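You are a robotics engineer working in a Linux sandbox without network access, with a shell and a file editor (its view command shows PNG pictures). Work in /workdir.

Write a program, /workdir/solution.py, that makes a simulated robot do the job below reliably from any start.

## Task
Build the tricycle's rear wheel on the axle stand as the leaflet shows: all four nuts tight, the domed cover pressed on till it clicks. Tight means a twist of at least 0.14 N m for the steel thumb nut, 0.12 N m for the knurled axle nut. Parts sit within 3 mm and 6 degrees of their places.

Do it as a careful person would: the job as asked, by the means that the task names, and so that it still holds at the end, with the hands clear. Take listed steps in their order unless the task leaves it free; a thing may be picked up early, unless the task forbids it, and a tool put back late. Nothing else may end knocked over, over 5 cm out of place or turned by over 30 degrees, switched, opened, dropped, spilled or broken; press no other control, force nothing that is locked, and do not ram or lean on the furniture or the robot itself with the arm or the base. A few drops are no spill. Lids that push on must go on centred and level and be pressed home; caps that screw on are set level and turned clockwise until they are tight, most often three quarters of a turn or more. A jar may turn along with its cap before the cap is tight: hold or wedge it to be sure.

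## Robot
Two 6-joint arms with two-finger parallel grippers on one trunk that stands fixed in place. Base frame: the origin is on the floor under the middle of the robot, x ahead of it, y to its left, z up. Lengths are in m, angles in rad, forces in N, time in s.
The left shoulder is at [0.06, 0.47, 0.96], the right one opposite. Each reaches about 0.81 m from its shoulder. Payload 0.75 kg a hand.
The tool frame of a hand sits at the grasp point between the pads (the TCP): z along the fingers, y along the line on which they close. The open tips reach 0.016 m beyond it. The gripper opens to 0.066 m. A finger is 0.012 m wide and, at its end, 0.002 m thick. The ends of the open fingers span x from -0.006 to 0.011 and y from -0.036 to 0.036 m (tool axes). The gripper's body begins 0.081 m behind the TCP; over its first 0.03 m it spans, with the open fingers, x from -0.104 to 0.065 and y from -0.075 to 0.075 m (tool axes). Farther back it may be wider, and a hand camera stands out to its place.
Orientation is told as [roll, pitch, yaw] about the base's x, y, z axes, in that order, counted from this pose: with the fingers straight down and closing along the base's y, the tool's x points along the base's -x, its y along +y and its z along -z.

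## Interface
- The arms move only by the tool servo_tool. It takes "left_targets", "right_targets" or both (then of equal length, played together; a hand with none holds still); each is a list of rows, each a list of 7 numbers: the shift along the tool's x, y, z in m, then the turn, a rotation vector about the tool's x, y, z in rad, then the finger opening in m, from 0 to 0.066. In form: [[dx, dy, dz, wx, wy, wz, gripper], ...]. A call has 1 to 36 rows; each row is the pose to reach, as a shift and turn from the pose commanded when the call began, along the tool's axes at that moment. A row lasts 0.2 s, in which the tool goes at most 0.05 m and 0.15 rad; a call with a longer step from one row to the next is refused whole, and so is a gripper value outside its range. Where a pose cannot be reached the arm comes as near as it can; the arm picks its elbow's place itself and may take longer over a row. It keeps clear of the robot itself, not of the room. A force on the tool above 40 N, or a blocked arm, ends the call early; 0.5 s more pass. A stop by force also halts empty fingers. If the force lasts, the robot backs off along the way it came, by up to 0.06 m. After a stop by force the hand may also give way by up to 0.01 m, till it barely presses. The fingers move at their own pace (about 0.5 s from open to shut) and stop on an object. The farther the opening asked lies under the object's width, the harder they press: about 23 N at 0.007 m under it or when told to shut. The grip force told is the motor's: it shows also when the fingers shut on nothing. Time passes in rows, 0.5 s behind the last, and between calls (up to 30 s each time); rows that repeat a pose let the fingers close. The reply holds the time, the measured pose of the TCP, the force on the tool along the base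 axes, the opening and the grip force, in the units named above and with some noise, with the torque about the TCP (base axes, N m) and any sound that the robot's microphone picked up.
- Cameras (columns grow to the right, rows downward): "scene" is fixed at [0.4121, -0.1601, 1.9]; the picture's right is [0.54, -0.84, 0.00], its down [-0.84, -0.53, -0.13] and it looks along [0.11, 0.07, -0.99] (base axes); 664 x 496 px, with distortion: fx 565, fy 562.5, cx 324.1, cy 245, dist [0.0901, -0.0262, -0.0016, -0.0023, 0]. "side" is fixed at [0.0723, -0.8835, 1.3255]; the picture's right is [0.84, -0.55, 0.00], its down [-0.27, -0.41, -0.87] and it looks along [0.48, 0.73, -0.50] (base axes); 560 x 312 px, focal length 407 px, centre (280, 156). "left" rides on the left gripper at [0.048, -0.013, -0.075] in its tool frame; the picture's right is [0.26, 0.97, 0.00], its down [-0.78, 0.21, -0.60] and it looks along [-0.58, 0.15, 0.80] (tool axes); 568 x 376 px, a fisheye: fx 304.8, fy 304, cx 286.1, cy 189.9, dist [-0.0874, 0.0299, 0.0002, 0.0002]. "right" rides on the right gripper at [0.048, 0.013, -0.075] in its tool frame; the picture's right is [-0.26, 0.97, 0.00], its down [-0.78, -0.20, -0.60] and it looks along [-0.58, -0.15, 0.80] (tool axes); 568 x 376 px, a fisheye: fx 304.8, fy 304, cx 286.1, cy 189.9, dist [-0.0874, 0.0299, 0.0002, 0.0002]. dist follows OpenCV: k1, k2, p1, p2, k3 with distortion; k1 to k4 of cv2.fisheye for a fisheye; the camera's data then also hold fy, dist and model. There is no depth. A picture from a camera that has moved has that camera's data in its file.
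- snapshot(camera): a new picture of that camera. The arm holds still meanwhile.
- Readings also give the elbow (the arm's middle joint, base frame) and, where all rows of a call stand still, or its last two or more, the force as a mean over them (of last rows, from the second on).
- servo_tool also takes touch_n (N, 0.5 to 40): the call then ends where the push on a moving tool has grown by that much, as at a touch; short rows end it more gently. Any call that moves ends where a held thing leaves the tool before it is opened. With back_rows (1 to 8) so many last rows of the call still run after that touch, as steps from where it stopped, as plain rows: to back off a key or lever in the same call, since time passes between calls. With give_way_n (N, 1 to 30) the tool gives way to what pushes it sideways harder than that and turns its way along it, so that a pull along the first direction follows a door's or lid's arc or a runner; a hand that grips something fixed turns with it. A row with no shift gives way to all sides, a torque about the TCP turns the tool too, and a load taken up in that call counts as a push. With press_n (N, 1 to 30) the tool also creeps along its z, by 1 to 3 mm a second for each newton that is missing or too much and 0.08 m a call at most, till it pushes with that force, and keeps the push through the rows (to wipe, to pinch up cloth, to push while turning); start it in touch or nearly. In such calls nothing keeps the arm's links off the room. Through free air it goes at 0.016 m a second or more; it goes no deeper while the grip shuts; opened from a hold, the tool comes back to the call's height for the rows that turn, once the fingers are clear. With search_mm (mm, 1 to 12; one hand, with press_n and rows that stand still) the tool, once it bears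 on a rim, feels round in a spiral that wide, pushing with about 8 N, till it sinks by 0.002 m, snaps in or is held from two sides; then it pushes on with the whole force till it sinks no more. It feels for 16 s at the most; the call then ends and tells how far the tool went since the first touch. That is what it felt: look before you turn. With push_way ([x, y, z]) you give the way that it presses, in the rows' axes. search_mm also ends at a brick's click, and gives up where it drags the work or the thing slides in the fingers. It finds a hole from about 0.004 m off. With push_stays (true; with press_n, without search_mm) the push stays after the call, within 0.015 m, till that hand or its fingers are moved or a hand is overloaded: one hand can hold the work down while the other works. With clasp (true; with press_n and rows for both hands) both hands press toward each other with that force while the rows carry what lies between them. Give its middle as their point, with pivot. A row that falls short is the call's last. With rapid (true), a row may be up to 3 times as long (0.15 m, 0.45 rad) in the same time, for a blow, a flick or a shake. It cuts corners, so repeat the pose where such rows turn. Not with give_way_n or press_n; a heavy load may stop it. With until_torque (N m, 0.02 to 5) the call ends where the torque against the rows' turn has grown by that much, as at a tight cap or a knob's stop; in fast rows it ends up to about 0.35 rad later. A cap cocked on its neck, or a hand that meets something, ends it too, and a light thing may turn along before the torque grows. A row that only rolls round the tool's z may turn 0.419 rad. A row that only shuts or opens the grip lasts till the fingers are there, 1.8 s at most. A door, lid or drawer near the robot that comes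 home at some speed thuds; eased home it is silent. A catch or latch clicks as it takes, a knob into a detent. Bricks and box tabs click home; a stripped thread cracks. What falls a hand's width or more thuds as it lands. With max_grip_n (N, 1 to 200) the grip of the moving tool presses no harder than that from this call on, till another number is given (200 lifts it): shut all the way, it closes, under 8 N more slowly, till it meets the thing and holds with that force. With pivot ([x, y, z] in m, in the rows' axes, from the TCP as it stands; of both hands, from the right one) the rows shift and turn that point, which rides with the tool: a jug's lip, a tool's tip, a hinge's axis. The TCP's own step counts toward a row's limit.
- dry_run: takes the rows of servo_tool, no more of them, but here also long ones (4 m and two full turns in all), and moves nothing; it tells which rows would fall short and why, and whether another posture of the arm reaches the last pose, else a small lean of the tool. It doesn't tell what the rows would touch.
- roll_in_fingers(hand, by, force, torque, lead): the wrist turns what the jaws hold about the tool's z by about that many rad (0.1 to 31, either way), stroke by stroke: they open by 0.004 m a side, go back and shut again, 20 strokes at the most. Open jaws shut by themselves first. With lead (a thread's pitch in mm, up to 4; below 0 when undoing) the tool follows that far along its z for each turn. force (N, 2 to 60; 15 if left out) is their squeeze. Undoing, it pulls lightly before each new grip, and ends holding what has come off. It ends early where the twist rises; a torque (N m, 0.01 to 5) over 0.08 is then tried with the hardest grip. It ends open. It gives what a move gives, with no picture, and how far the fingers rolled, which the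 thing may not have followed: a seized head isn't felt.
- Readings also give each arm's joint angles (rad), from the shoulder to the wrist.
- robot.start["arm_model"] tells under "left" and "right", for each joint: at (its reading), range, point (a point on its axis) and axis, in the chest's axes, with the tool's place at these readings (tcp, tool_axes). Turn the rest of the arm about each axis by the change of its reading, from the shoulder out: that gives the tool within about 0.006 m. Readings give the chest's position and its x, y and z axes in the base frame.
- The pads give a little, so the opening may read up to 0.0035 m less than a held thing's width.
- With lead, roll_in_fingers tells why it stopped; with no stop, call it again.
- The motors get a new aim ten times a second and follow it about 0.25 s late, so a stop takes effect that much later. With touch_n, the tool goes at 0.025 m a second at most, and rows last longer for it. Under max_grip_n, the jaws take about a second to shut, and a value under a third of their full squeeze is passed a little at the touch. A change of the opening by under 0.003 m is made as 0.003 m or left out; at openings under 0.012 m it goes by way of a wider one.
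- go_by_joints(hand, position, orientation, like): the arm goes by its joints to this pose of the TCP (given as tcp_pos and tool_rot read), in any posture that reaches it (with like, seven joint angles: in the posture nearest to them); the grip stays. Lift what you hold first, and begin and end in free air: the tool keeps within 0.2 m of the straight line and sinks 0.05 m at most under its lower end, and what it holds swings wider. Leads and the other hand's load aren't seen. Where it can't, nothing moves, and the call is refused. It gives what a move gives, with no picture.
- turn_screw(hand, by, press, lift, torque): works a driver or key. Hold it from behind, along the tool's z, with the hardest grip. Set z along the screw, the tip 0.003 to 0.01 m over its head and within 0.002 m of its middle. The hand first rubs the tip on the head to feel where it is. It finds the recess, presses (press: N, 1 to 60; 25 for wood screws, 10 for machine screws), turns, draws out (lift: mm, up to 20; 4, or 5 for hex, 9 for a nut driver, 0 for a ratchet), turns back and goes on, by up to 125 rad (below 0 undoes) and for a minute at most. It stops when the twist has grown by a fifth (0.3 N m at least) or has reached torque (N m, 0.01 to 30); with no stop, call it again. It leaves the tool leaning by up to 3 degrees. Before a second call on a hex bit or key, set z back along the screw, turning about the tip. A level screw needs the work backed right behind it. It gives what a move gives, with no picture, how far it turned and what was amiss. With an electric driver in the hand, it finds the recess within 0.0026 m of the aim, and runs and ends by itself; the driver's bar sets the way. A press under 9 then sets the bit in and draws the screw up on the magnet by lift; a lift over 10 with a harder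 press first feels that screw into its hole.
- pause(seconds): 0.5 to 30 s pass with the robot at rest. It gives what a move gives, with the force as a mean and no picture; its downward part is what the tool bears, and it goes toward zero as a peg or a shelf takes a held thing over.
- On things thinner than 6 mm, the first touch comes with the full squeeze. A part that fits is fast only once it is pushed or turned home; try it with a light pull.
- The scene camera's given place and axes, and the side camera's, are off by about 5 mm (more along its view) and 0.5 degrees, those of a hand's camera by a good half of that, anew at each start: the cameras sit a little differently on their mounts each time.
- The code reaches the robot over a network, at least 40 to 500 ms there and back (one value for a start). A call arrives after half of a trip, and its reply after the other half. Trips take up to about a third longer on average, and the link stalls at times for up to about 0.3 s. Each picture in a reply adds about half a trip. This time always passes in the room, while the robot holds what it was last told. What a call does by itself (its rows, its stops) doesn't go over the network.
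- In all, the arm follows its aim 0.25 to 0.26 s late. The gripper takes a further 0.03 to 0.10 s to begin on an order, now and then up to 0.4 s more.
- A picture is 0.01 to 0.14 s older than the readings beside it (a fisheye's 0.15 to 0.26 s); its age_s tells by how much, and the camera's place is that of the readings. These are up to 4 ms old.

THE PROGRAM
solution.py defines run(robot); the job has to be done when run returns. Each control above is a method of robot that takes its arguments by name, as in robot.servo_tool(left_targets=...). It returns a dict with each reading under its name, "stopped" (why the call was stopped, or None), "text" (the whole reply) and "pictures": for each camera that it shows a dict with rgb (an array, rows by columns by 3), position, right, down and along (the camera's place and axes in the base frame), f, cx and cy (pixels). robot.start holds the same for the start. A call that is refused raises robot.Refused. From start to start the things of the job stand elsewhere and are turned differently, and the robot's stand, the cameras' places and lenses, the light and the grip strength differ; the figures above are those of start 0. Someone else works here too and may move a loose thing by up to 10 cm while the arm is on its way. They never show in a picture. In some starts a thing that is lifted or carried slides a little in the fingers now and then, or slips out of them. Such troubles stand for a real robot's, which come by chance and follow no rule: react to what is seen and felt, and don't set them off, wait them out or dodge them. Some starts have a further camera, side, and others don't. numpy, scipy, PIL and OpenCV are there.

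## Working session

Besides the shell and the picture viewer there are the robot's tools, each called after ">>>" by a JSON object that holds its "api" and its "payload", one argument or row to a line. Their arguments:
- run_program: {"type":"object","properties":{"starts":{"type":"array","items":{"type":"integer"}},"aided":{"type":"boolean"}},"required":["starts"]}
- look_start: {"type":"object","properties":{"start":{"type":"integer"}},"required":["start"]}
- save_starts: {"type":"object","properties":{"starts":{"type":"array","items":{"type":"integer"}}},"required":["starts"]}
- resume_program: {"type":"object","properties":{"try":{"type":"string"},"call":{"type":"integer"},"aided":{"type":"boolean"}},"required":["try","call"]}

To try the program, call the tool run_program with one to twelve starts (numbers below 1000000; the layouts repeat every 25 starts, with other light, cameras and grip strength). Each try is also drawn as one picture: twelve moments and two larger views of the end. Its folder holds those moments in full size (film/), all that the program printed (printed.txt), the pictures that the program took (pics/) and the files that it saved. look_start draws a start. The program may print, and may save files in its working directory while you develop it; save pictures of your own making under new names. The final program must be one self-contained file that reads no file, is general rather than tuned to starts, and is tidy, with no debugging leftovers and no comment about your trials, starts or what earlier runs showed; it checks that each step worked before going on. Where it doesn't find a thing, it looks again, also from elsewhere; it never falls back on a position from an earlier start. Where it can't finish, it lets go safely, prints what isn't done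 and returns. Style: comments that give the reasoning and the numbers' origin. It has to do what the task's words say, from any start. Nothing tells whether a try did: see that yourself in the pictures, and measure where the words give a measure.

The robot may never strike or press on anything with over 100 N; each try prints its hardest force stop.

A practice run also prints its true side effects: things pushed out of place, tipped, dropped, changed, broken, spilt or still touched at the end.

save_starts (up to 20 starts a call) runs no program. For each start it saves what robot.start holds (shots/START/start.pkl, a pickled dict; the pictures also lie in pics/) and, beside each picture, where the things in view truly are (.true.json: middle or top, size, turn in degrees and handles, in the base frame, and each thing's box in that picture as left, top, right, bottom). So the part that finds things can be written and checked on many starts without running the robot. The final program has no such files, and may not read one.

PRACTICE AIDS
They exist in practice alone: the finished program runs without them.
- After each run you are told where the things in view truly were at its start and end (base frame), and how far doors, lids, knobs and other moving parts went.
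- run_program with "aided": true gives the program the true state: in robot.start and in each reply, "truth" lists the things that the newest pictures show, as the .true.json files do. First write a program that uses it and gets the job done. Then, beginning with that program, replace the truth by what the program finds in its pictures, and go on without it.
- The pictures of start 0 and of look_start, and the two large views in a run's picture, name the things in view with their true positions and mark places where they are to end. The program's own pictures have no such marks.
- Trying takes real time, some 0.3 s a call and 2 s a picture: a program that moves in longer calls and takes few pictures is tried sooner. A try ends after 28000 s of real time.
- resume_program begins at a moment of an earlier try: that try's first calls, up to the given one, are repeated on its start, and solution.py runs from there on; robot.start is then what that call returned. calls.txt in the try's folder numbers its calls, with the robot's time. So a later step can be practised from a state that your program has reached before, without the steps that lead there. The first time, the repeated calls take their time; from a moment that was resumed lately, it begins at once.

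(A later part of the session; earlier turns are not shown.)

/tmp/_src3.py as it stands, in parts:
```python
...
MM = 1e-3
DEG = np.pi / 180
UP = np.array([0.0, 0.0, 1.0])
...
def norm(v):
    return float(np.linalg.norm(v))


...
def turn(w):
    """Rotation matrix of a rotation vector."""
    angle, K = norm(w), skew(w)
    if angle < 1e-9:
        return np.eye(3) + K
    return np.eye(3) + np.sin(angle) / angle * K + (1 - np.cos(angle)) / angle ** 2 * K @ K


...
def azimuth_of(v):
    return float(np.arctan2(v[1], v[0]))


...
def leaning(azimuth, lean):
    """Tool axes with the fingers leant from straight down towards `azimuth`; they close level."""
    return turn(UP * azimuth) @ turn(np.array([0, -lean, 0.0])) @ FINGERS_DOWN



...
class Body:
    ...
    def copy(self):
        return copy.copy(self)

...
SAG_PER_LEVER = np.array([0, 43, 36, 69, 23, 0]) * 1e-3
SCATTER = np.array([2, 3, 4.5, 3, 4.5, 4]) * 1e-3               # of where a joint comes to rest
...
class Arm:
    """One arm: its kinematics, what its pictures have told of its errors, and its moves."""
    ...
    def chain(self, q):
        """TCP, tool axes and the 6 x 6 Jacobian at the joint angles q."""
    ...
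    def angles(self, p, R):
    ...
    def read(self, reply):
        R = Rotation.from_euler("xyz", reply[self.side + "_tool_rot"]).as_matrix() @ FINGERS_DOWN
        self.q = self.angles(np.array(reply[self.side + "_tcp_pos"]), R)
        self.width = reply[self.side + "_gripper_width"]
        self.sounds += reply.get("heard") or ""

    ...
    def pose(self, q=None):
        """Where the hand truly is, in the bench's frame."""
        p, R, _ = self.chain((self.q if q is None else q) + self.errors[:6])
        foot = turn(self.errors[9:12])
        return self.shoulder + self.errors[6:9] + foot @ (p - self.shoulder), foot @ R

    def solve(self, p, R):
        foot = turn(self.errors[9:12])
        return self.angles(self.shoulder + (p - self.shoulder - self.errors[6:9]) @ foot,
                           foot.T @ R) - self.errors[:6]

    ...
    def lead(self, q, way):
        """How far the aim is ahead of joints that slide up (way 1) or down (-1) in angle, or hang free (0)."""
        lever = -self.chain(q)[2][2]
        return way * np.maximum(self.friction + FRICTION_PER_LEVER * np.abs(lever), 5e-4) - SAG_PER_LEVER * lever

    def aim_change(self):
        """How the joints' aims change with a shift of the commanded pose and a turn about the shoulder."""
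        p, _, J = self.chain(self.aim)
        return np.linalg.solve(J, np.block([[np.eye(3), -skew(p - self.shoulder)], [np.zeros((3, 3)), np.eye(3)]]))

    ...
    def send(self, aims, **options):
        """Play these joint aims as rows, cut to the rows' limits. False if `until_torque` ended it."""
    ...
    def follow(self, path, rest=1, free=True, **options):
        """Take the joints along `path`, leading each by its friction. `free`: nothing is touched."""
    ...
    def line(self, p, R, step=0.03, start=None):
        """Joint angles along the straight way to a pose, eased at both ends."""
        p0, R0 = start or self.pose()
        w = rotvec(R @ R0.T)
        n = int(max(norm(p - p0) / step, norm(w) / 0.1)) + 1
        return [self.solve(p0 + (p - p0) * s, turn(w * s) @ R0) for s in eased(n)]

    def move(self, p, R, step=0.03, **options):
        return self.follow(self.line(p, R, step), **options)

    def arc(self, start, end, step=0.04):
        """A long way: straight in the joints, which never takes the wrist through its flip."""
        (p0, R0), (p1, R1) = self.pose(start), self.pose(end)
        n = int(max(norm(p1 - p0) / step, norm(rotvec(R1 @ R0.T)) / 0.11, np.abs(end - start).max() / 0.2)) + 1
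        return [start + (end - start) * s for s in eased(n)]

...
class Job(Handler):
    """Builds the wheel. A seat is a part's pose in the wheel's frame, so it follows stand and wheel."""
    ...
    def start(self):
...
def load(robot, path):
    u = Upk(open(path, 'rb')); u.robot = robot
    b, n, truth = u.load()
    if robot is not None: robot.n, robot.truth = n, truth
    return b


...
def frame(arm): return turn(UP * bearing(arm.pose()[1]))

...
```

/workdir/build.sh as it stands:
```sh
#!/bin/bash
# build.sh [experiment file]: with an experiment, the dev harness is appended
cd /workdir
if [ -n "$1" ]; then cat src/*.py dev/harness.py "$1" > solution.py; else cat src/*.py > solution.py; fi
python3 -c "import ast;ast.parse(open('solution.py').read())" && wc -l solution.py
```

```bash
cd /workdir; cat dev/lib3.py; cat > tmp/a3.py <<'E'
import sys; sys.path.insert(0,'/workdir/dev')
from lib3 import *
from scipy.optimize import least_squares
np.set_printoptions(precision=1,suppress=True,linewidth=220,formatter={'float':lambda x:'%5.0f'%x})
L=pickle.load(open('runs/031_start0/log.pkl','rb'))
class R0: start=pickle.load(open('runs/031_start0/start.pkl','rb'))
a=Arm(R0,'right'); p0,R0_,_=a.chain(a.q)
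E=[e for e in L if e['call']=='servo_tool' and 'right_targets' in e['kw'] and e['n']<348]
Q=[]
for e in E: a.read(e['rep']); Q.append(a.q.copy())
Q=np.array(Q)
def aims(x):
    p=p0+x[:3]; R=turn(x[3:6])@R0_; out=[]; rows=[]
    for e in E:
        T=np.array(e['kw']['right_targets']); r=T[-1]
        p,R=p+R@r[:3],R@turn(r[3:6]); out.append(a.angles(p,R))
    return np.array(out)
lev=np.array([-a.chain(q)[2][2] for q in Q])
def res(x):
    return (Q-aims(x)-SAG_PER_LEVER*lev-x[6:12]*0).ravel()
s=least_squares(res,np.zeros(12),loss='soft_l1',f_scale=0.02); print(s.x*1e3)
A=aims(s.x); r=res(s.x).reshape(-1,6)
pickle.dump((E,Q,A,lev),open('tmp/a3.pkl','wb'))
for i,e in enumerate(E):
    if 79<e['n']<108 or 152<e['n']<168: print(e['n'],len(e['kw']['right_targets']),'bend %.2f'%Q[i,2],'dA',np.clip((A[i]-A[i-1])*1e3,-99,99),'dQ',np.clip((Q[i]-Q[i-1])*1e3,-99,99),'Q-A',r[i]*1e3, 't %.1f'%e['rep']['t'])
E
python3 tmp/a3.py
```

```text
import sys,glob,json,pickle,os,time
sys.path.insert(0,'/workdir/dev')
from plot import *
_src='\n'.join(open(f).read() for f in sorted(glob.glob('/workdir/src/*.py'))+['/workdir/dev/harness.py'])
open('/tmp/_src3.py','w').write(_src)
exec(compile(_src,'/tmp/_src3.py','exec'),globals())
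Bench.look=_look
def load_view(f):
    u=Upk(open(f,'rb')); u.robot=None; v,b=u.load()
    v.rgb=v.rgb.astype(np.float32); v.smooth=cv2.GaussianBlur(v.rgb,(0,0),0.6); return v,b
def views_of(run): return sorted(glob.glob(run+'/view_*.pkl'))
def load_pic(f):
    d=json.load(open(f[:-4]+'.json')); d['rgb']=cv2.imread(f)[...,::-1].copy(); return d
def pics(run,cam=None):
    return sorted(glob.glob(run+'/pics/*_%s.png'%(cam or '*')),key=lambda f:int(os.path.basename(f).split('_')[0]))
def start_truth(s):
    d={}
    for f in glob.glob(f'/workdir/shots/{s%25}/pics/*.true.json'):
        for t in json.load(open(f))['things']: d[(t['name'],tuple(t['centre']))]=t
    return list(d.values())
def label(im,text):
    cv2.putText(im,text,(3,14),0,0.5,(0,0,0),3); cv2.putText(im,text,(3,14),0,0.5,(0,255,255),1); return im
[   -2    -1    13    23   -16     1     0     0     0     0     0     0]
80 8 bend 0.89 dA [   39    38    99   -99   -99    99] dQ [   22    33    99   -99   -99    99] Q-A [  -11    -6   -10     3    -4    -7] t 165.0
82 4 bend 0.87 dA [    4    41   -20   -13   -31    16] dQ [    5    49   -23    -9   -20     7] Q-A [  -10     3   -12     7     7   -16] t 166.9
83 3 bend 0.90 dA [    0   -36    25    -5    -6     6] dQ [    5   -11    28   -18   -23    28] Q-A [   -6    28   -10    -6   -10     6] t 168.2
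84 3 bend 0.88 dA [  -16    33   -26    11    13   -19] dQ [   -7     0   -15    16    16   -23] Q-A [    3    -5     1    -1    -7     2] t 169.5
85 7 bend 0.88 dA [   15    23     6    -9   -26    16] dQ [    6    24     0   -21   -21    28] Q-A [   -5    -4    -5   -14    -1    14] t 171.6
86 3 bend 0.88 dA [  -16     1     1    10     1   -16] dQ [   -4     1     1     7    -6    -8] Q-A [    8    -5    -5   -17    -8    22] t 173.0
87 3 bend 0.86 dA [    1     1   -13     4     7    -5] dQ [   -0     4   -18     9    17   -12] Q-A [    7    -2   -10   -12     2    15] t 174.3
88 1 bend 0.86 dA [    0     0     0     0     0     0] dQ [   -1     1    -2    11     2   -14] Q-A [    6    -1   -13    -2     5     1] t 175.4
89 7 bend 0.86 dA [    3   -87   -12    22    66   -28] dQ [   -1   -52    -4    13    65   -13] Q-A [    2    33    -5   -11     4    16] t 177.5
91 15 bend 0.49 dA [   99    74   -99    83    99   -99] dQ [   99    53   -99    92    99   -99] Q-A [   -6    11   -20    -2    12    10] t 181.7
93 3 bend 0.52 dA [   -0   -32    37     2   -31    -8] dQ [    0    -2    25     1   -25    -9] Q-A [   -5    41   -32    -2    18     9] t 183.9
94 3 bend 0.52 dA [   -4    -0   -12    -0    -4    -0] dQ [    1    -2     5     1    -9    -3] Q-A [   -1    39   -14    -1    12     7] t 185.2
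95 3 bend 0.52 dA [   -7    35    -5    -1     3     7] dQ [   -1    -2     2     2    -6    -3] Q-A [    5     2    -6     3     3    -2] t 186.6
97 3 bend 0.53 dA [   -1     6    15    -2    -9     2] dQ [   -1     8     1    -1    -7     2] Q-A [    5     4   -20     3     5    -2] t 188.7
98 3 bend 0.53 dA [    4   -33   -15    -1     5     1] dQ [   -0    -4     1    -7     2     7] Q-A [    1    33    -4    -3     2     4] t 190.0
99 3 bend 0.53 dA [    3    33    -1     3    -2    -9] dQ [    0     1     1    -1    -5     0] Q-A [   -2     1    -2    -7    -1    13] t 191.3
101 3 bend 0.51 dA [    1     8   -19     2    19    -2] dQ [    0     7   -21     2    26    -2] Q-A [   -3     1    -5    -7     6    13] t 193.5
102 3 bend 0.52 dA [   -1     0    16     1    -6    -2] dQ [   -0     0    15     8   -14   -11] Q-A [   -2     1    -5    -0    -1     4] t 194.8
103 3 bend 0.52 dA [    0     1   -25    -4     9    11] dQ [    1     0    -5    -1    10    -1] Q-A [   -2    -0    14     2    -1    -8] t 196.2
105 3 bend 0.50 dA [   -6    17   -29     1    22     3] dQ [    1     6   -21    -1    10    14] Q-A [    5   -11    22     1   -13     3] t 198.4
106 3 bend 0.48 dA [   -2     4   -11     2     7   -10] dQ [   -1     7   -19     0     9    -8] Q-A [    5    -9    15    -1   -11     5] t 199.7
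107 3 bend 0.49 dA [   -0   -35    19     0    -2     7] dQ [   -0    -5    17    -0     3    -0] Q-A [    6    21    13    -1    -6    -3] t 201.0
153 10 bend 0.62 dA [   16    41    99   -28   -99    53] dQ [    3    54    60   -28   -99    46] Q-A [   -8     8   -32     0    21   -15] t 282.6
154 3 bend 0.66 dA [    0   -46    26    -1   -15     5] dQ [    1   -14    37    -2   -29    19] Q-A [   -7    41   -22    -1     7    -2] t 283.9
155 3 bend 0.65 dA [  -14     0   -21     3     9   -12] dQ [   -4    -1    -5     2    11   -15] Q-A [    4    39    -5    -1     9    -5] t 285.3
157 3 bend 0.68 dA [   18    -1    30   -17   -19    42] dQ [    7    -8    34   -21   -33    45] Q-A [   -7    31    -1    -6    -5    -3] t 287.1
158 3 bend 0.65 dA [  -15    41   -31     5    13   -12] dQ [   -4    14   -31    10    18   -15] Q-A [    4     3    -1    -1     0    -6] t 288.4
159 3 bend 0.68 dA [   14   -40    23    -4    -7    11] dQ [    4   -10    22    -4   -16     9] Q-A [   -6    34    -2    -1    -8    -7] t 289.7
161 3 bend 0.64 dA [  -19    45   -36    26    11   -51] dQ [   -3    15   -39    23    19   -39] Q-A [   10     4    -6    -4     0     4] t 291.5
162 3 bend 0.65 dA [   -3   -39    23     2    -8    -3] dQ [   -5    -5    14     3    -4    -2] Q-A [    8    39   -14    -3     5     5] t 292.8
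163 3 bend 0.65 dA [    9     0    -8    -2    -1    -0] dQ [    0    -4    -3    -4    -4    -5] Q-A [   -1    34    -9    -5     2     1] t 294.1
165 3 bend 0.66 dA [   10    -9    27   -25    -5    56] dQ [    6    -2     8   -20     3    44] Q-A [   -4    41   -27    -1    10   -11] t 295.8
166 3 bend 0.67 dA [   -3    -3    10    -2    -6     4] dQ [    1    -8    18    -7    -3    12] Q-A [   -0    36   -19    -6    14    -3] t 297.2
167 3 bend 0.68 dA [  -11    39   -17     4    -1   -10] dQ [   -2     1     2     1   -16     1] Q-A [    8    -1    -1    -9    -1     8] t 298.5
```

```bash
cd /workdir; cat > exp/e16.py <<'E'
def go(robot):
    b=Job(robot); arm=b.right
    arm.track_aim=lambda *a:0
    p=np.array([0.60,-0.03,0.90]); R=leaning(azimuth_of(p-arm.shoulder),35*DEG)
    print('!',np.round(arm.solve(p,R),2).tolist())
    arm.follow(arm.arc(arm.q,arm.solve(p,R)),rest=2)
    rec=[]
    def note(tag): rec.append((tag,arm.aim.copy(),arm.q.copy(),robot.t))
    note('start')
    for i in range(6): arm.send([arm.aim]); note('still1')
    for i in range(3): arm.read(robot.pause(seconds=1)); note('pause')
    sing=np.array([0,-0.5,1,0,-0.5,0]); roll=np.array([0,0,0,1,0,-1.])
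    for d in [.02]*4+[-.02]*6+[.01]*8:
        arm.send([arm.aim+d*sing]*3); note('sing%+.2f'%d)
        if d!=.01: arm.send([arm.aim]); note(' still')
    for d in [.02]*3+[-.02]*4:
        arm.send([arm.aim+d*roll]*3); note('roll%+.2f'%d)
        arm.send([arm.aim]); note(' still')
    for d in [.005]*8+[-.005]*10:
        arm.send([arm.aim+d*np.eye(6)[2]]*3); note('elb%+.3f'%d)
    for d in [.03,-.03]*4:
        arm.send([arm.aim+d*np.eye(6)[1]]*3); note('sh%+.3f'%d)
    for d in [.03,-.03]*4:
        arm.send([arm.aim+d*np.eye(6)[1]*s for s in (.2,.4,.6,.8,1,1,1)]); note('shslow%+.3f'%d)
    pickle.dump(rec,open('rec.pkl','wb'))
E
./build.sh exp/e16.py
```

```text
2163 solution.py
```

>>> {"api": "run_program", "payload": {
  "starts": [0],
  "aided": true
}}

```text
start 0: the program ran to its end; ended at 114 s after 86 calls; force stops 0; side effects: none; picture: runs/032_start0/film.png
truly, at the start (base frame, m): black axle collar middle [0.509, 0.331, 0.746], turned 153.0 degrees; studded wheel disc middle [0.706, -0.311, 0.765], turned 179.0 degrees; solid tyre middle [0.671, 0.221, 0.76], turned -178.0 degrees; drilled wheel disc middle [0.532, -0.495, 0.756], turned -87.0 degrees; nylon wheel bush middle [0.531, 0.243, 0.758], turned -22.0 degrees; thick axle washer middle [0.49, 0.13, 0.759], turned -90.0 degrees; steel thumb nut middle [0.476, -0.13, 0.759], turned -173.0 degrees; steel thumb nut middle [0.473, -0.091, 0.759], turned -1.0 degrees; steel thumb nut middle [0.536, -0.304, 0.759], turned 66.0 degrees; knurled axle nut middle [0.479, 0.049, 0.755], turned 79.0 degrees; domed axle cover middle [0.452, -0.031, 0.759], turned 21.0 degrees
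truly, at the end (base frame, m): black axle collar middle [0.509, 0.331, 0.746], turned 153.0 degrees; studded wheel disc middle [0.706, -0.311, 0.765], turned 179.0 degrees; solid tyre middle [0.671, 0.221, 0.76], turned -178.0 degrees; drilled wheel disc middle [0.532, -0.495, 0.756], turned -87.0 degrees; nylon wheel bush middle [0.531, 0.243, 0.758], turned -22.0 degrees; thick axle washer middle [0.49, 0.13, 0.759], turned -90.0 degrees; steel thumb nut middle [0.476, -0.13, 0.759], turned -173.0 degrees; steel thumb nut middle [0.473, -0.091, 0.759], turned -1.0 degrees; steel thumb nut middle [0.536, -0.304, 0.759], turned 66.0 degrees; knurled axle nut middle [0.479, 0.049, 0.755], turned 79.0 degrees; domed axle cover middle [0.452, -0.031, 0.759], turned 21.0 degrees; axle stand middle [0.64, -0.1, 0.795], turned -90.0 degrees; wheel board middle [0.6, -0.1, 0.752], turned -90.0 degrees; wheel leaflet middle [0.926, -0.171, 0.873], turned -93.0 degrees
! [0.68, 1.18, 0.44, -0.0, 0.91, -0.0]
!end: calls 86 t=114 cpu=1
```

```bash
cd /workdir; python3 - <<'E'
import pickle,numpy as np
np.set_printoptions(precision=0,suppress=True,linewidth=220,formatter={'float':lambda x:'%4.0f'%x})
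rec=pickle.load(open('runs/032_start0/rec.pkl','rb'))
L=pickle.load(open('runs/032_start0/log.pkl','rb'))
J=[np.array(e['rep']['right_joint angles']) for e in L]
a0,q0=rec[0][1:3]
for (t,a,q,tt),j in zip(rec,J): print('%-13s'%t,(a-a0)*1e3,(q-q0)*1e3,(q-q0-a+a0)*1e3,(j-J[0])*1e3)
E
```

```text
start         [   0    0    0    0    0    0] [   0    0    0    0    0    0] [   0    0    0    0    0    0] [   0    0    0    0    0    0    0]
still1        [   0    0    0    0    0    0] [  -0    0   -0    0    0   -0] [  -0    0   -0    0    0   -0] [   0    0    0    0    0    0    0]
still1        [   0    0    0    0    0    0] [  -0    1   -3    0    2   -1] [  -0    1   -3    0    2   -1] [   0    0    0    0    0    0    0]
still1        [   0    0    0    0    0    0] [  -1    2   -4    0    2   -1] [  -1    2   -4    0    2   -1] [   0    1    0   -2    0    0    0]
still1        [   0    0    0    0    0    0] [  -1    2   -4    1    2   -1] [  -1    2   -4    1    2   -1] [  -1    1    0   -2    0    0    0]
still1        [   0    0    0    0    0    0] [  -1   -0    1    1   -3   -1] [  -1   -0    1    1   -3   -1] [  -1    1    0   -2    0    0    0]
still1        [   0    0    0    0    0    0] [  -1    0   -0    1   -2   -1] [  -1    0   -0    1   -2   -1] [  -1    1    0   -2    0    0    0]
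pause         [   0    0    0    0    0    0] [  -2    1   -1    1   -2   -2] [  -2    1   -1    1   -2   -2] [  -1    1    0   -3    0    0    0]
pause         [   0    0    0    0    0    0] [  -2    2   -3    1   -1   -2] [  -2    2   -3    1   -1   -2] [  -1    1    0   -3    0    0    0]
pause         [   0    0    0    0    0    0] [  -2    2   -4    2   -0   -3] [  -2    2   -4    2   -0   -3] [  -1    3    0   -3    0    0    0]
sing+0.02     [   0  -10   20    0  -10    0] [  -2    3    0    2   -4   -3] [  -2   13  -20    2    6   -3] [  -1    1    0    4    0   -7    0]
 still        [   0  -10   20    0  -10    0] [  -2    3    1    2   -4   -3] [  -2   13  -19    2    6   -3] [  -1    1    0    5    0   -7    0]
sing+0.02     [   0  -20   40    0  -20    0] [  -2    0   26    1  -16   -3] [  -2   20  -14    1    4   -3] [  -1    1    0   24    2  -16   -2]
 still        [   0  -20   40    0  -20    0] [  -2   -0   26    2  -16   -3] [  -2   20  -14    2    4   -3] [  -1    1    0   26    2  -16   -2]
sing+0.02     [   0  -30   60    0  -30    0] [  -2    0   26    2  -16   -3] [  -2   30  -34    2   14   -3] [  -3    0    0   26    2  -16   -2]
 still        [   0  -30   60    0  -30    0] [  -2   -0   27    2  -16   -3] [  -2   30  -33    2   14   -3] [  -3    0    0   26    2  -16   -2]
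sing+0.02     [   0  -40   80    0  -40    0] [  -3   -8   64    1  -37   -1] [  -3   32  -16    1    3   -1] [  -3   -7    0   63    2  -35   -2]
 still        [   0  -40   80    0  -40    0] [  -3   -8   64    1  -36   -1] [  -3   32  -16    1    4   -1] [  -3   -9    0   63    2  -35   -2]
sing-0.02     [   0  -30   60    0  -30    0] [  -3   -8   62    1  -32   -1] [  -3   22    2    1   -2   -1] [  -3   -9    0   61    2  -32   -2]
 still        [   0  -30   60    0  -30    0] [  -3   -9   61    1  -31   -1] [  -3   21    1    1   -1   -1] [  -3   -9    0   61    2  -30   -2]
sing-0.02     [   0  -20   40    0  -20    0] [  -3   -9   38    1  -19   -1] [  -3   11   -2    1    1   -1] [  -3   -9    0   37    2  -18   -2]
 still        [   0  -20   40    0  -20    0] [  -3   -9   37    1  -18   -1] [  -3   11   -3    1    2   -1] [  -3   -9    0   37    2  -18   -2]
sing-0.02     [   0  -10   20    0  -10    0] [  -4   -8   11    3   -4   -5] [  -4    2   -9    3    6   -5] [  -3   -7    0   11    2   -4   -2]
 still        [   0  -10   20    0  -10    0] [  -4  -10   16    3   -8   -5] [  -4    0   -4    3    2   -5] [  -3   -7    0   11    2   -4   -2]
sing-0.02     [   0    0    0    0    0    0] [  -4    3  -15    3    9   -5] [  -4    3  -15    3    9   -5] [  -3    3    0  -14    2   10   -2]
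 still        [   0    0    0    0    0    0] [  -4    4  -16    3   10   -5] [  -4    4  -16    3   10   -5] [  -3    3    0  -16    2   10   -2]
sing-0.02     [   0   10  -20    0   10    0] [  -4    9  -27    3   16   -5] [  -4   -1   -7    3    6   -5] [  -3   10    0  -26    2   15   -3]
 still        [   0   10  -20    0   10    0] [  -4   10  -28    3   16   -5] [  -4   -0   -8    3    6   -5] [  -3   10    0  -28    2   15   -3]
sing-0.02     [   0   20  -40    0   20    0] [  -4   17  -39    2   18   -4] [  -4   -3    1    2   -2   -4] [  -3   21    0  -45    2   24   -3]
 still        [   0   20  -40    0   20    0] [  -4   17  -39    2   18   -4] [  -4   -3    1    2   -2   -4] [  -3   21    0  -47    2   24   -3]
sing+0.01     [   0   15  -30    0   15    0] [  -4   17  -40    2   19   -4] [  -4    2  -10    2    4   -4] [  -3   21    0  -47    2   24   -3]
sing+0.01     [   0   10  -20    0   10    0] [  -4   18  -41    2   19   -4] [  -4    8  -21    2    9   -4] [  -3   21    0  -45    2   22   -3]
sing+0.01     [   0    5  -10    0    5    0] [  -4   18  -27    1   12   -2] [  -4   13  -17    1    7   -2] [  -3   19    0  -30    2   14   -3]
sing+0.01     [   0    0    0    0    0    0] [  -4   19  -27    1   12   -2] [  -4   19  -27    1   12   -2] [  -3   19    0  -30    2   14   -3]
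sing+0.01     [   0   -5   10    0   -5    0] [  -4   17  -25    1   10   -2] [  -4   22  -35    1   15   -2] [  -3   19    0  -28    2   14   -3]
sing+0.01     [   0  -10   20    0  -10    0] [  -4   19  -10    1    3   -3] [  -4   29  -30    1   13   -3] [  -5   19    0   -9    2    1   -3]
sing+0.01     [   0  -15   30    0  -15    0] [  -4   19  -10    1    3   -3] [  -4   34  -40    1   18   -3] [  -5   17    0   -7    2    1   -3]
sing+0.01     [   0  -20   40    0  -20    0] [  -4   16   13    1   -9   -3] [  -4   36  -27    1   11   -3] [  -5   17    0   11    2   -7   -2]
roll+0.02     [   0  -20   40   20  -20  -20] [  -4   13   21   12  -15  -11] [  -4   33  -19   -8    5    9] [  -5   14    0   21   13  -14  -10]
 still        [   0  -20   40   20  -20  -20] [  -4   13   21   12  -15  -11] [  -4   33  -19   -8    5    9] [  -5   12    0   21   13  -14  -10]
roll+0.02     [   0  -20   40   40  -20  -40] [  -5   12   21   33  -16  -37] [  -5   32  -19   -7    4    3] [  -5   12    0   21   30  -14  -33]
 still        [   0  -20   40   40  -20  -40] [  -5   12   20   33  -15  -36] [  -5   32  -20   -7    5    4] [  -3   12    0   21   30  -14  -33]
roll+0.02     [   0  -20   40   60  -20  -60] [  -5    7   30   53  -21  -53] [  -5   27  -10   -7   -1    7] [  -3   10    0   26   53  -18  -51]
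 still        [   0  -20   40   60  -20  -60] [  -5    7   30   53  -20  -53] [  -5   27  -10   -7   -0    7] [  -3    8    0   26   53  -18  -51]
roll-0.02     [   0  -20   40   40  -20  -40] [  -4    7   29   41  -19  -45] [  -4   27  -11    1    1   -5] [  -3    8    0   28   41  -18  -44]
 still        [   0  -20   40   40  -20  -40] [  -4    7   29   41  -18  -45] [  -4   27  -11    1    2   -5] [  -3    8    0   28   41  -18  -44]
roll-0.02     [   0  -20   40   20  -20  -20] [  -4    6   31   22  -22  -25] [  -4   26   -9    2   -2   -5] [  -3    7    0   30   23  -21  -26]
 still        [   0  -20   40   20  -20  -20] [  -4    6   31   22  -21  -25] [  -4   26   -9    2   -1   -5] [  -3    7    0   30   23  -21  -26]
roll-0.02     [   0  -20   40   -0  -20    0] [  -4    4   38   -4  -27   -4] [  -4   24   -2   -4   -7   -4] [  -3    7    0   35   -5  -23   -2]
 still        [   0  -20   40   -0  -20    0] [  -4    4   37   -4  -26   -4] [  -4   24   -3   -4   -6   -4] [  -3    5    0   35   -5  -23   -2]
roll-0.02     [   0  -20   40  -20  -20   20] [  -4    5   33  -23  -21   17] [  -4   25   -7   -3   -1   -3] [  -3    5    0   33  -24  -21   19]
 still        [   0  -20   40  -20  -20   20] [  -4    3   37  -23  -25   17] [  -4   23   -3   -3   -5   -3] [  -3    5    0   33  -24  -21   19]
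elb+0.005     [   0  -20   45  -20  -20   20] [  -4    3   35  -22  -22   18] [  -4   23  -10   -2   -2   -2] [  -3    5    0   33  -22  -20   19]
elb+0.005     [   0  -20   50  -20  -20   20] [  -4    2   44  -22  -27   18] [  -4   22   -6   -2   -7   -2] [  -3    3    0   42  -22  -27   19]
elb+0.005     [   0  -20   55  -20  -20   20] [  -4    4   45  -23  -25   17] [  -4   24  -10   -3   -5   -3] [  -3    3    0   47  -22  -27   19]
elb+0.005     [   0  -20   60  -20  -20   20] [  -4    2   47  -17  -13   18] [  -4   22  -13    3    7   -2] [  -3    3    0   45  -19  -13   19]
elb+0.005     [   0  -20   65  -20  -20   20] [  -4    2   47  -20  -16   18] [  -4   22  -18   -0    4   -2] [  -3    1    0   47  -20  -16   19]
elb+0.005     [   0  -20   70  -20  -20   20] [  -4    2   57  -21  -22   17] [  -4   22  -13   -1   -2   -3] [  -3    1    0   59  -22  -23   19]
elb+0.005     [   0  -20   75  -20  -20   20] [  -4    2   57  -19  -16   18] [  -4   22  -18    1    4   -2] [  -3    1    0   59  -19  -16   19]
elb+0.005     [   0  -20   80  -20  -20   20] [  -4    1   58  -24  -12   19] [  -4   21  -22   -4    8   -1] [  -3    1    0   59  -24  -11   19]
elb-0.005     [   0  -20   75  -20  -20   20] [  -4    1   58  -23  -11   21] [  -4   21  -17   -3    9    1] [  -3    1    0   58  -20   -9   19]
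elb-0.005     [   0  -20   70  -20  -20   20] [  -4    0   58  -18  -16   18] [  -4   20  -12    2    4   -2] [  -3    1    0   58  -19  -16   19]
elb-0.005     [   0  -20   65  -20  -20   20] [  -4   -0   57  -18  -14   18] [  -4   20   -8    2    6   -2] [  -5    1    0   56  -19  -14   19]
elb-0.005     [   0  -20   60  -20  -20   20] [  -4    1   50  -21  -11   17] [  -4   21  -10   -1    9   -3] [  -3    1    0   52  -22  -14   19]
elb-0.005     [   0  -20   55  -20  -20   20] [  -4    1   42  -20  -12   18] [  -4   21  -13   -0    8   -2] [  -3    1    0   44  -20  -13   19]
elb-0.005     [   0  -20   50  -20  -20   20] [  -4    1   42  -19  -13   19] [  -4   21   -8    1    7   -1] [  -5    1    0   42  -19  -13   19]
elb-0.005     [   0  -20   45  -20  -20   20] [  -5   -0   41  -21  -25   17] [  -5   20   -4   -1   -5   -3] [  -5    0    0   40  -22  -23   19]
elb-0.005     [   0  -20   40  -20  -20   20] [  -4    0   20  -22   -5   19] [  -4   20  -20   -2   15   -1] [  -5    1    0   21  -20   -6   19]
elb-0.005     [   0  -20   35  -20  -20   20] [  -4   -1   23  -19  -17   18] [  -4   19  -12    1    3   -2] [  -5    0    0   21  -19  -14   19]
elb-0.005     [   0  -20   30  -20  -20   20] [  -5   -0   26  -24  -25   17] [  -5   20   -4   -4   -5   -3] [  -5    0    0   26  -24  -25   19]
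sh+0.030      [   0   10   30  -20  -20   20] [  -5    3   31  -19  -24   16] [  -5   -7    1    1   -4   -4] [  -5    3    0   30  -20  -23   19]
sh-0.030      [   0  -20   30  -20  -20   20] [  -5    6    9  -17   -7   17] [  -5   26  -21    3   13   -3] [  -5    5    0   11  -17   -9   19]
sh+0.030      [   0   10   30  -20  -20   20] [  -5   10   14  -18  -18   17] [  -5    0  -16    2    2   -3] [  -5   12    0   12  -19  -16   19]
sh-0.030      [   0  -20   30  -20  -20   20] [  -5   10   17  -22  -19   16] [  -5   30  -13   -2    1   -4] [  -5   12    0   16  -22  -18   19]
sh+0.030      [   0   10   30  -20  -20   20] [  -5   16   16  -25  -15   19] [  -5    6  -14   -5    5   -1] [  -5   17    0   14  -24  -13   19]
sh-0.030      [   0  -20   30  -20  -20   20] [  -4    8   23  -23  -23   18] [  -4   28   -7   -3   -3   -2] [  -5    8    0   21  -24  -20   21]
sh+0.030      [   0   10   30  -20  -20   20] [  -4    6   30  -29  -28   21] [  -4   -4   -0   -9   -8    1] [  -5    7    0   28  -27  -25   21]
sh-0.030      [   0  -20   30  -20  -20   20] [  -5    8   24  -26  -19   19] [  -5   28   -6   -6    1   -1] [  -3    8    0   24  -27  -18   21]
shslow+0.030  [   0   10   30  -20  -20   20] [  -5    6   29  -23  -29   20] [  -5   -4   -1   -3   -9   -0] [  -5    7    0   26  -22  -25   21]
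shslow-0.030  [   0  -20   30  -20  -20   20] [  -4    9   16  -22  -10   19] [  -4   29  -14   -2   10   -1] [  -3    8    0   17  -24  -11   21]
shslow+0.030  [   0   10   30  -20  -20   20] [  -4    8   29  -24  -30   19] [  -4   -2   -1   -4  -10   -1] [  -3    7    0   33  -26  -34   21]
shslow-0.030  [   0  -20   30  -20  -20   20] [  -4    8   12  -22  -13   19] [  -4   28  -18   -2    7   -1] [  -3    8    0   12  -22  -13   21]
shslow+0.030  [   0   10   30  -20  -20   20] [  -4    6   34  -22  -32   19] [  -4   -4    4   -2  -12   -1] [  -3    7    0   33  -24  -30   21]
shslow-0.030  [   0  -20   30  -20  -20   20] [  -4    7   25  -19  -18   18] [  -4   27   -5    1    2   -2] [  -3    7    0   24  -20  -16   21]
shslow+0.030  [   0   10   30  -20  -20   20] [  -4    5   42  -23  -32   20] [  -4   -5   12   -3  -12    0] [  -3    7    0   40  -24  -32   21]
shslow-0.030  [   0  -20   30  -20  -20   20] [  -4    6   27  -23  -20   20] [  -4   26   -3   -3   -0    0] [  -3    3    0   31  -22  -23   21]
```

```bash
cd /workdir; cat > exp/e16.py <<'E'
def go(robot):
    b=Job(robot); arm=b.right
    send=arm.send; mode=[0]
    def send2(aims,**k):
        v=mode[0]; roll=np.eye(6)[5]
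        if v==0: return send(aims,**k)
        end=aims[-1]; amp=(0,.015,.015,.03,.008)[v]
        path=[end]*5 if v==1 else [arm.aim+(end-arm.aim)*s for s in (.3,.6,.85,1,1,1)]
        return send([a+roll*amp*(-1)**i for i,a in enumerate(path)]+[end,end],**k)
    arm.send=send2
    rec=[]; rnd=np.random.default_rng(1)
    p=np.array([0.60,-0.03,0.90]); R=leaning(azimuth_of(p-arm.shoulder),35*DEG)
    arm.follow(arm.arc(arm.q,arm.solve(p,R)),rest=2)
    for v in (2,0,1,2,3,4):
        mode[0]=v; E=[]
        for i in range(20):
            t=p+rnd.normal(0,2.5*MM,3); arm.move(t,R,rest=2); E.append(np.r_[(arm.pose()[0]-t)@frame(arm),arm.q-arm.solve(t,R)]*1e3)
        E=np.array(E); print('!',v,np.sqrt((E**2).mean(0)),np.percentile(np.linalg.norm(E[:,:3],axis=1),(50,90)),arm.friction*1e3)
E
./build.sh exp/e16.py
```

```text
2156 solution.py
```

>>> {"api": "run_program", "payload": {
  "starts": [0],
  "aided": true
}}

```text
start 0: the program ran to its end; ended at 258 s after 121 calls; force stops 0; side effects: none; picture: runs/033_start0/film.png
truly, at the start (base frame, m): black axle collar middle [0.509, 0.331, 0.746], turned 153.0 degrees; studded wheel disc middle [0.706, -0.311, 0.765], turned 179.0 degrees; solid tyre middle [0.671, 0.221, 0.76], turned -178.0 degrees; drilled wheel disc middle [0.532, -0.495, 0.756], turned -87.0 degrees; nylon wheel bush middle [0.531, 0.243, 0.758], turned -22.0 degrees; thick axle washer middle [0.49, 0.13, 0.759], turned -90.0 degrees; steel thumb nut middle [0.476, -0.13, 0.759], turned -173.0 degrees; steel thumb nut middle [0.473, -0.091, 0.759], turned -1.0 degrees; steel thumb nut middle [0.536, -0.304, 0.759], turned 66.0 degrees; knurled axle nut middle [0.479, 0.049, 0.755], turned 79.0 degrees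; domed axle cover middle [0.452, -0.031, 0.759], turned 21.0 degrees
truly, at the end (base frame, m): black axle collar middle [0.509, 0.331, 0.746], turned 153.0 degrees; studded wheel disc middle [0.706, -0.311, 0.765], turned 179.0 degrees; solid tyre middle [0.671, 0.221, 0.76], turned -178.0 degrees; drilled wheel disc middle [0.532, -0.495, 0.756], turned -87.0 degrees; nylon wheel bush middle [0.531, 0.243, 0.758], turned -22.0 degrees; thick axle washer middle [0.49, 0.13, 0.759], turned -90.0 degrees; steel thumb nut middle [0.476, -0.13, 0.759], turned -173.0 degrees; steel thumb nut middle [0.473, -0.091, 0.759], turned -1.0 degrees; steel thumb nut middle [0.536, -0.304, 0.759], turned 66.0 degrees; knurled axle nut middle [0.479, 0.049, 0.755], turned 79.0 degrees; domed axle cover middle [0.452, -0.031, 0.759], turned 21.0 degrees; axle stand middle [0.64, -0.1, 0.795], turned -90.0 degrees; wheel board middle [0.6, -0.1, 0.752], turned -90.0 degrees; wheel leaflet middle [0.926, -0.171, 0.873], turned -93.0 degrees
! 2 [ 1.2  0.9  1.3  1.4  7.1 14.5  2.3  8.4  3. ] [1.7 2.8] [ 6.  -0.6 -2.2  0.5  1.5  2. ]
! 0 [ 1.2  1.1  1.7  1.9  8.8 18.8  3.5 11.   3.6] [2.1 3.3] [ 6.2 -0.5 -2.6  1.3  1.4  2.3]
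! 1 [ 0.9  1.1  2.   1.6  5.7 13.   3.4 10.6  4. ] [1.9 3.6] [ 5.5 -1.7 -3.2  0.5  1.1  0.9]
! 2 [ 0.9  0.7  2.3  1.2  4.6 11.   2.5  7.5  4. ] [1.7 4.3] [ 5.6 -2.3 -4.5  0.5  0.3  0.8]
! 3 [ 1.   0.6  1.9  1.   5.8 12.1  3.   7.3  3.4] [1.5 2.5] [ 5.7 -2.6 -5.2  0.3  0.4  0.9]
! 4 [ 0.7  0.7  1.   1.2  5.5 11.6  3.7  7.5  3.6] [1.4 1.8] [ 5.9 -2.2 -5.7  0.3 -0.4  0.9]
!end: calls 121 t=258 cpu=1
```

```bash
cd /workdir; cat > tmp/a4.py <<'E'
import sys; sys.path.insert(0,'/workdir/dev')
from lib3 import *
from scipy.optimize import least_squares
np.set_printoptions(precision=1,suppress=True,linewidth=220,formatter={'float':lambda x:'%5.0f'%x})
run=sys.argv[1]
L=pickle.load(open(run+'/log.pkl','rb'))
class R0: start=pickle.load(open(run+'/start.pkl','rb'))
a=Arm(R0,'right'); p0,R0_,_=a.chain(a.q)
E=[e for e in L if e['call']=='servo_tool' and 'right_targets' in e['kw']]
Q=[]
for e in E: a.read(e['rep']); Q.append(a.q.copy())
Q=np.array(Q)
def ends(x):
    p=p0+x[:3]; R=turn(x[3:6])@R0_; out=[]
    for e in E:
        r=np.array(e['kw']['right_targets'][-1]); p,R=p+R@r[:3],R@turn(r[3:6]); out.append(a.angles(p,R))
    return np.array(out)
lev=np.array([-a.chain(q)[2][2] for q in Q])
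s=least_squares(lambda x:(Q-ends(x)-SAG_PER_LEVER*lev).ravel(),np.zeros(6)); print(s.x*1e3)
A=ends(s.x); r=Q-A-SAG_PER_LEVER*lev
for i in range(20,70): print(i,'dA',np.clip((A[i]-A[i-1])*1e3,-99,99),'dQ',np.clip((Q[i]-Q[i-1])*1e3,-99,99),'Q-A',r[i]*1e3,'bend %.2f'%Q[i,2])
E
python3 tmp/a4.py runs/033_start0
```

```text
[   -0    -0    11    21   -14     1]
20 dA [   14   -53    66    -4   -35     8] dQ [    3   -32    67    -6   -36     6] Q-A [   -6     8     5    -0    -7    -2] bend 0.49
21 dA [    4    58   -59    -3    24     5] dQ [    4    32   -58    -1    30     7] Q-A [   -5   -18     6     1    -1     0] bend 0.43
22 dA [    2   -53    56    -2   -25     3] dQ [    1   -15    30    -3   -15     6] Q-A [   -7    20   -20     0    10     3] bend 0.46
23 dA [   -5    51   -41     3    12    -7] dQ [   -1     8    -4     2    -4    -5] Q-A [   -3   -22    17    -0    -7     5] bend 0.45
24 dA [    5    18   -47    -2    28     2] dQ [    4    16   -41    -4    21     1] Q-A [   -4   -24    23    -2   -14     4] bend 0.41
25 dA [   -5   -53    48     1   -18     2] dQ [   -0   -17    25     2    -7    -2] Q-A [    1    11    -1    -1    -3    -1] bend 0.44
26 dA [  -15    41   -18     5    -5   -12] dQ [  -11    14   -13     7    -5    -8] Q-A [    5   -16     4     1    -3     3] bend 0.42
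27 dA [   16   -54    37    -4     4     8] dQ [    3   -25    25     2     8     0] Q-A [   -8    13    -7     6     1    -5] bend 0.45
28 dA [  -15    -6    32     1   -31    -8] dQ [    1    -3    20    -3   -21    -0] Q-A [    8    16   -19     2    11     3] bend 0.47
29 dA [   16    64   -78    -3    36    10] dQ [    4    23   -39    -9    18    11] Q-A [   -4   -25    19    -4    -7     4] bend 0.43
30 dA [   -0   -36    -0     3     5    -5] dQ [    1     2   -29     2    20    -0] Q-A [   -3    13    -9    -4     8     9] bend 0.40
31 dA [  -16    34    17     3   -11    -6] dQ [   -7    17   -13     4    -2   -11] Q-A [    7    -3   -39    -3    17     3] bend 0.39
32 dA [   20   -46    47    -6   -30    13] dQ [    9   -16    54    -5   -34    12] Q-A [   -4    27   -32    -2    14     2] bend 0.44
33 dA [  -17   -12    12     5     0   -10] dQ [   -6   -16    24     9    -8   -10] Q-A [    7    23   -20     3     5     1] bend 0.47
34 dA [   -2    -0   -34    -1    24     0] dQ [   -3    -7   -12    -1    17    -0] Q-A [    6    16     2     3    -1     1] bend 0.45
35 dA [   18    45   -32    -5    17    10] dQ [    7    25   -54    -9    26    11] Q-A [   -5    -4   -20    -0     7     2] bend 0.40
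36 dA [  -20   -46    67     7   -42   -14] dQ [   -9   -23    75     3   -47   -12] Q-A [    6    20   -12    -4     2     4] bend 0.48
37 dA [    2    64   -87     2    45    -1] dQ [    0    19   -47     3    23     1] Q-A [    4   -25    28    -3   -20     7] bend 0.43
38 dA [   13   -43    22    -4     4     7] dQ [    1     2   -11     3    17    -2] Q-A [   -8    21    -6     4    -7    -2] bend 0.42
39 dA [    4   -11    30    -4   -25     5] dQ [    4    -1     1     3     1    -3] Q-A [   -8    30   -35    10    19   -10] bend 0.42
40 dA [  -15   -19    29    -1   -12    -1] dQ [   -1   -32    56    -8   -33     1] Q-A [    6    17    -8     3    -2    -8] bend 0.47
41 dA [   -7    56   -35     8     4   -11] dQ [   -7    24   -25     6     8    -3] Q-A [    6   -14     2     1     1     1] bend 0.45
42 dA [   28    38   -83   -14    45    24] dQ [   18    42   -86   -16    46    24] Q-A [   -5   -11    -1    -1     3     1] bend 0.36
43 dA [  -16   -86    99     6   -55    -9] dQ [   -4   -60    99     5   -56    -4] Q-A [    7    16    -9    -2     2     5] bend 0.47
44 dA [   -5    23   -24     4    16    -7] dQ [   -6     1   -11     6     6    -8] Q-A [    7    -7     4    -0    -8     5] bend 0.46
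45 dA [   14    17   -14    -4     5     7] dQ [    2     3    -2    -7    -1     9] Q-A [   -6   -21    15    -3   -14     7] bend 0.46
46 dA [   -1   -37    30     5   -16    -8] dQ [    1   -10    24    11    -7   -14] Q-A [   -4     7     9     3    -5     1] bend 0.48
47 dA [  -15    37   -20    -1     3    -3] dQ [   -5    21   -34    -6     2     2] Q-A [    7    -9    -5    -2    -6     6] bend 0.45
48 dA [   -1    20   -49     3    33    -2] dQ [   -3    13   -36    -0    32    -1] Q-A [    5   -16     8    -5    -7     7] bend 0.41
49 dA [   14   -43    37     0   -18     1] dQ [    4   -19    36     5   -17    -1] Q-A [   -5     8     7    -1    -6     5] bend 0.45
50 dA [    2    44   -30    -4     9     7] dQ [    1    19   -24    -2    10     4] Q-A [   -6   -17    13     1    -6     2] bend 0.43
51 dA [  -16   -38    26     4   -12    -9] dQ [   -5   -10     0     9    -1   -13] Q-A [    4    11   -13     7     6    -3] bend 0.43
52 dA [   20   -26    37    -9    -9    15] dQ [    8   -21    38   -12   -10    19] Q-A [   -8    17   -12     3     5     2] bend 0.46
53 dA [    2    34    21    -1   -26    -1] dQ [    2     9    17    -4   -21     1] Q-A [   -7    -8   -16     0    10     3] bend 0.48
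54 dA [  -13    19   -66     3    40    -2] dQ [   -1    13   -36     5    14    -6] Q-A [    5   -14    14     3   -16    -0] bend 0.45
55 dA [    0   -40    17    -2     6     3] dQ [   -0    -4   -27    -3    43     5] Q-A [    4    22   -30     1    21     1] bend 0.42
56 dA [   13    59   -57    -0    14     0] dQ [    4    26   -30    -1   -12     6] Q-A [   -5   -12    -3     1    -4     6] bend 0.39
57 dA [  -17   -65    82     4   -39    -7] dQ [   -5   -43    88     0   -38    -8] Q-A [    7    10     2    -3    -3     6] bend 0.48
58 dA [   -2    45   -48     2    25    -3] dQ [   -6    18   -41     7    25    -9] Q-A [    3   -16     9     2    -4    -0] bend 0.43
59 dA [   22   -45    51    -9   -28    16] dQ [   15   -15    41    -9   -31    21] Q-A [   -4    13    -1     1    -7     5] bend 0.48
60 dA [  -16    31   -35     4    27    -8] dQ [   -6    -0   -26    -2    30   -11] Q-A [    6   -17     8    -4    -4     1] bend 0.45
61 dA [   -6    21   -19     6    -6    -7] dQ [   -6    28   -19     9   -14    -8] Q-A [    6   -10     8    -1   -12     0] bend 0.43
62 dA [   -4    47   -99     2    56    -4] dQ [   -3    53   -99     2    67    -4] Q-A [    6    -5    -8    -1    -1    -0] bend 0.32
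63 dA [   18   -99    99    -6   -79    11] dQ [    8   -85    99    -8   -81     9] Q-A [   -4    13    -3    -3    -3    -2] bend 0.48
64 dA [  -16    39   -51     5    34    -7] dQ [   -8    13   -52     9    33    -6] Q-A [    4   -12    -5     0    -4    -1] bend 0.43
65 dA [   -8   -43    53     6   -30   -10] dQ [   -6   -23    66     6   -36    -8] Q-A [    5     8     8     1    -9     1] bend 0.49
66 dA [   30    43   -42   -15    20    26] dQ [   19    20   -51   -16    25    27] Q-A [   -5   -15    -0     0    -4     2] bend 0.44
67 dA [  -25   -11    -8    11    10   -19] dQ [  -14     1   -25     7    23   -22] Q-A [    5    -3   -17    -3     9    -1] bend 0.42
68 dA [   -4    25   -14     3    -5    -4] dQ [   -3    15     5     5   -15    -4] Q-A [    6   -13     1    -2    -1    -1] bend 0.42
69 dA [   21   -45    54    -8   -27    15] dQ [   11   -21    55    -3   -32     8] Q-A [   -4    12     2     3    -6    -7] bend 0.48
```

```bash
cd /workdir; cat > exp/e16.py <<'E'
M=dict(k=1,thr=0.001,idle=1)
def track(self, miss, way, far):
    if M['k']==0: self.doubt += np.diag([1.2 * MM] * 3 + [1e-3] * 3 + [2e-4] * 6) ** 2
    else: self.doubt += np.diag([0.15 * MM+0.02*far] * 3 + [2e-4+0.02*far] * 3 + [1e-4] * 6) ** 2
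    H = np.c_[self.aim_change(), -np.diag(way)]
    noise = np.diag((SCATTER if M['k']==0 else np.array([1,3,3,2.5,2.5,3])*1e-3) / np.maximum(np.abs(way), 0.05)) ** 2
    if M['k']: noise=noise+H[:,:3]@H[:,:3].T*(0.8*MM)**2
    gain = self.doubt @ H.T @ np.linalg.inv(H @ self.doubt @ H.T + noise)
    change = gain @ np.clip(miss, -0.04, 0.04)
    self.aim, self.friction = self.aim + H[:, :6] @ change[:6], self.friction + change[6:]
    self.doubt -= gain @ H @ self.doubt
def follow(self, path, rest=1, free=True, **options):
    middle = self.lead(self.q, 0); band=self.lead(self.q, 1) - middle
    idle = np.clip((self.aim - self.q - middle) / band, -1, 1)*M['idle']
    last, way, aims = self.q, np.zeros(6), []; p0=self.pose()[0]
    for q in path:
        share = np.minimum(np.abs(q - last) / M['thr'], 1)
        way, idle = way + share * (np.sign(q - last) - way), idle * (1 - share)
        aims.append(q + self.lead(q, way + idle))
        last = q
    if not self.send(aims + aims[-1:] * rest, **options): return False
    if free and rest: track(self,self.q - last, way, norm(self.pose()[0]-p0))
    return True
Arm.follow=follow
def go(robot):
    b=Job(robot); arm=b.right; rnd=np.random.default_rng(1)
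    for p,lean in (([0.60,-0.03,0.90],35),([0.50,-0.10,0.85],20)):
      p=np.array(p); R=leaning(azimuth_of(p-arm.shoulder),lean*DEG); print('!',np.round(arm.solve(p,R),2).tolist())
      M.update(k=1,thr=.001,idle=1); arm.follow(arm.arc(arm.q,arm.solve(p,R)),rest=2)
      for name,m in (('new',dict(k=1,thr=.001,idle=1)),('park',dict(k=1,thr=.003,idle=0)),('above',dict(k=1,thr=.001,idle=1)),('old',dict(k=0,thr=.001,idle=1))):
        M.update(m); E=[]
        for i in range(6):
            t=p+rnd.normal(0,1.5*MM,3); arm.move(t+UP*0.015,R,0.008,rest=2)
            for j in range(5):
                if name=='above': arm.follow(arm.line(t+UP*.005,R,.008)+arm.line(t,R,.003,start=(t+UP*.005,R)),rest=2)
                else: arm.move(t,R,0.008,rest=2)
                E.append((arm.pose()[0]-t)@frame(arm)*1e3)
        E=np.array(E); F=E.reshape(6,5,3); rms=lambda X:np.sqrt((X**2).reshape(-1,3).mean(0))
        print('!',name,'first',rms(F[:,0]),'later',rms(F[:,1:]),'hit %.2f'%(np.linalg.norm(E/[.9,.9,1.8],axis=1)<1).mean(),arm.friction*1e3)
E
./build.sh exp/e16.py
```

```text
2177 solution.py
```

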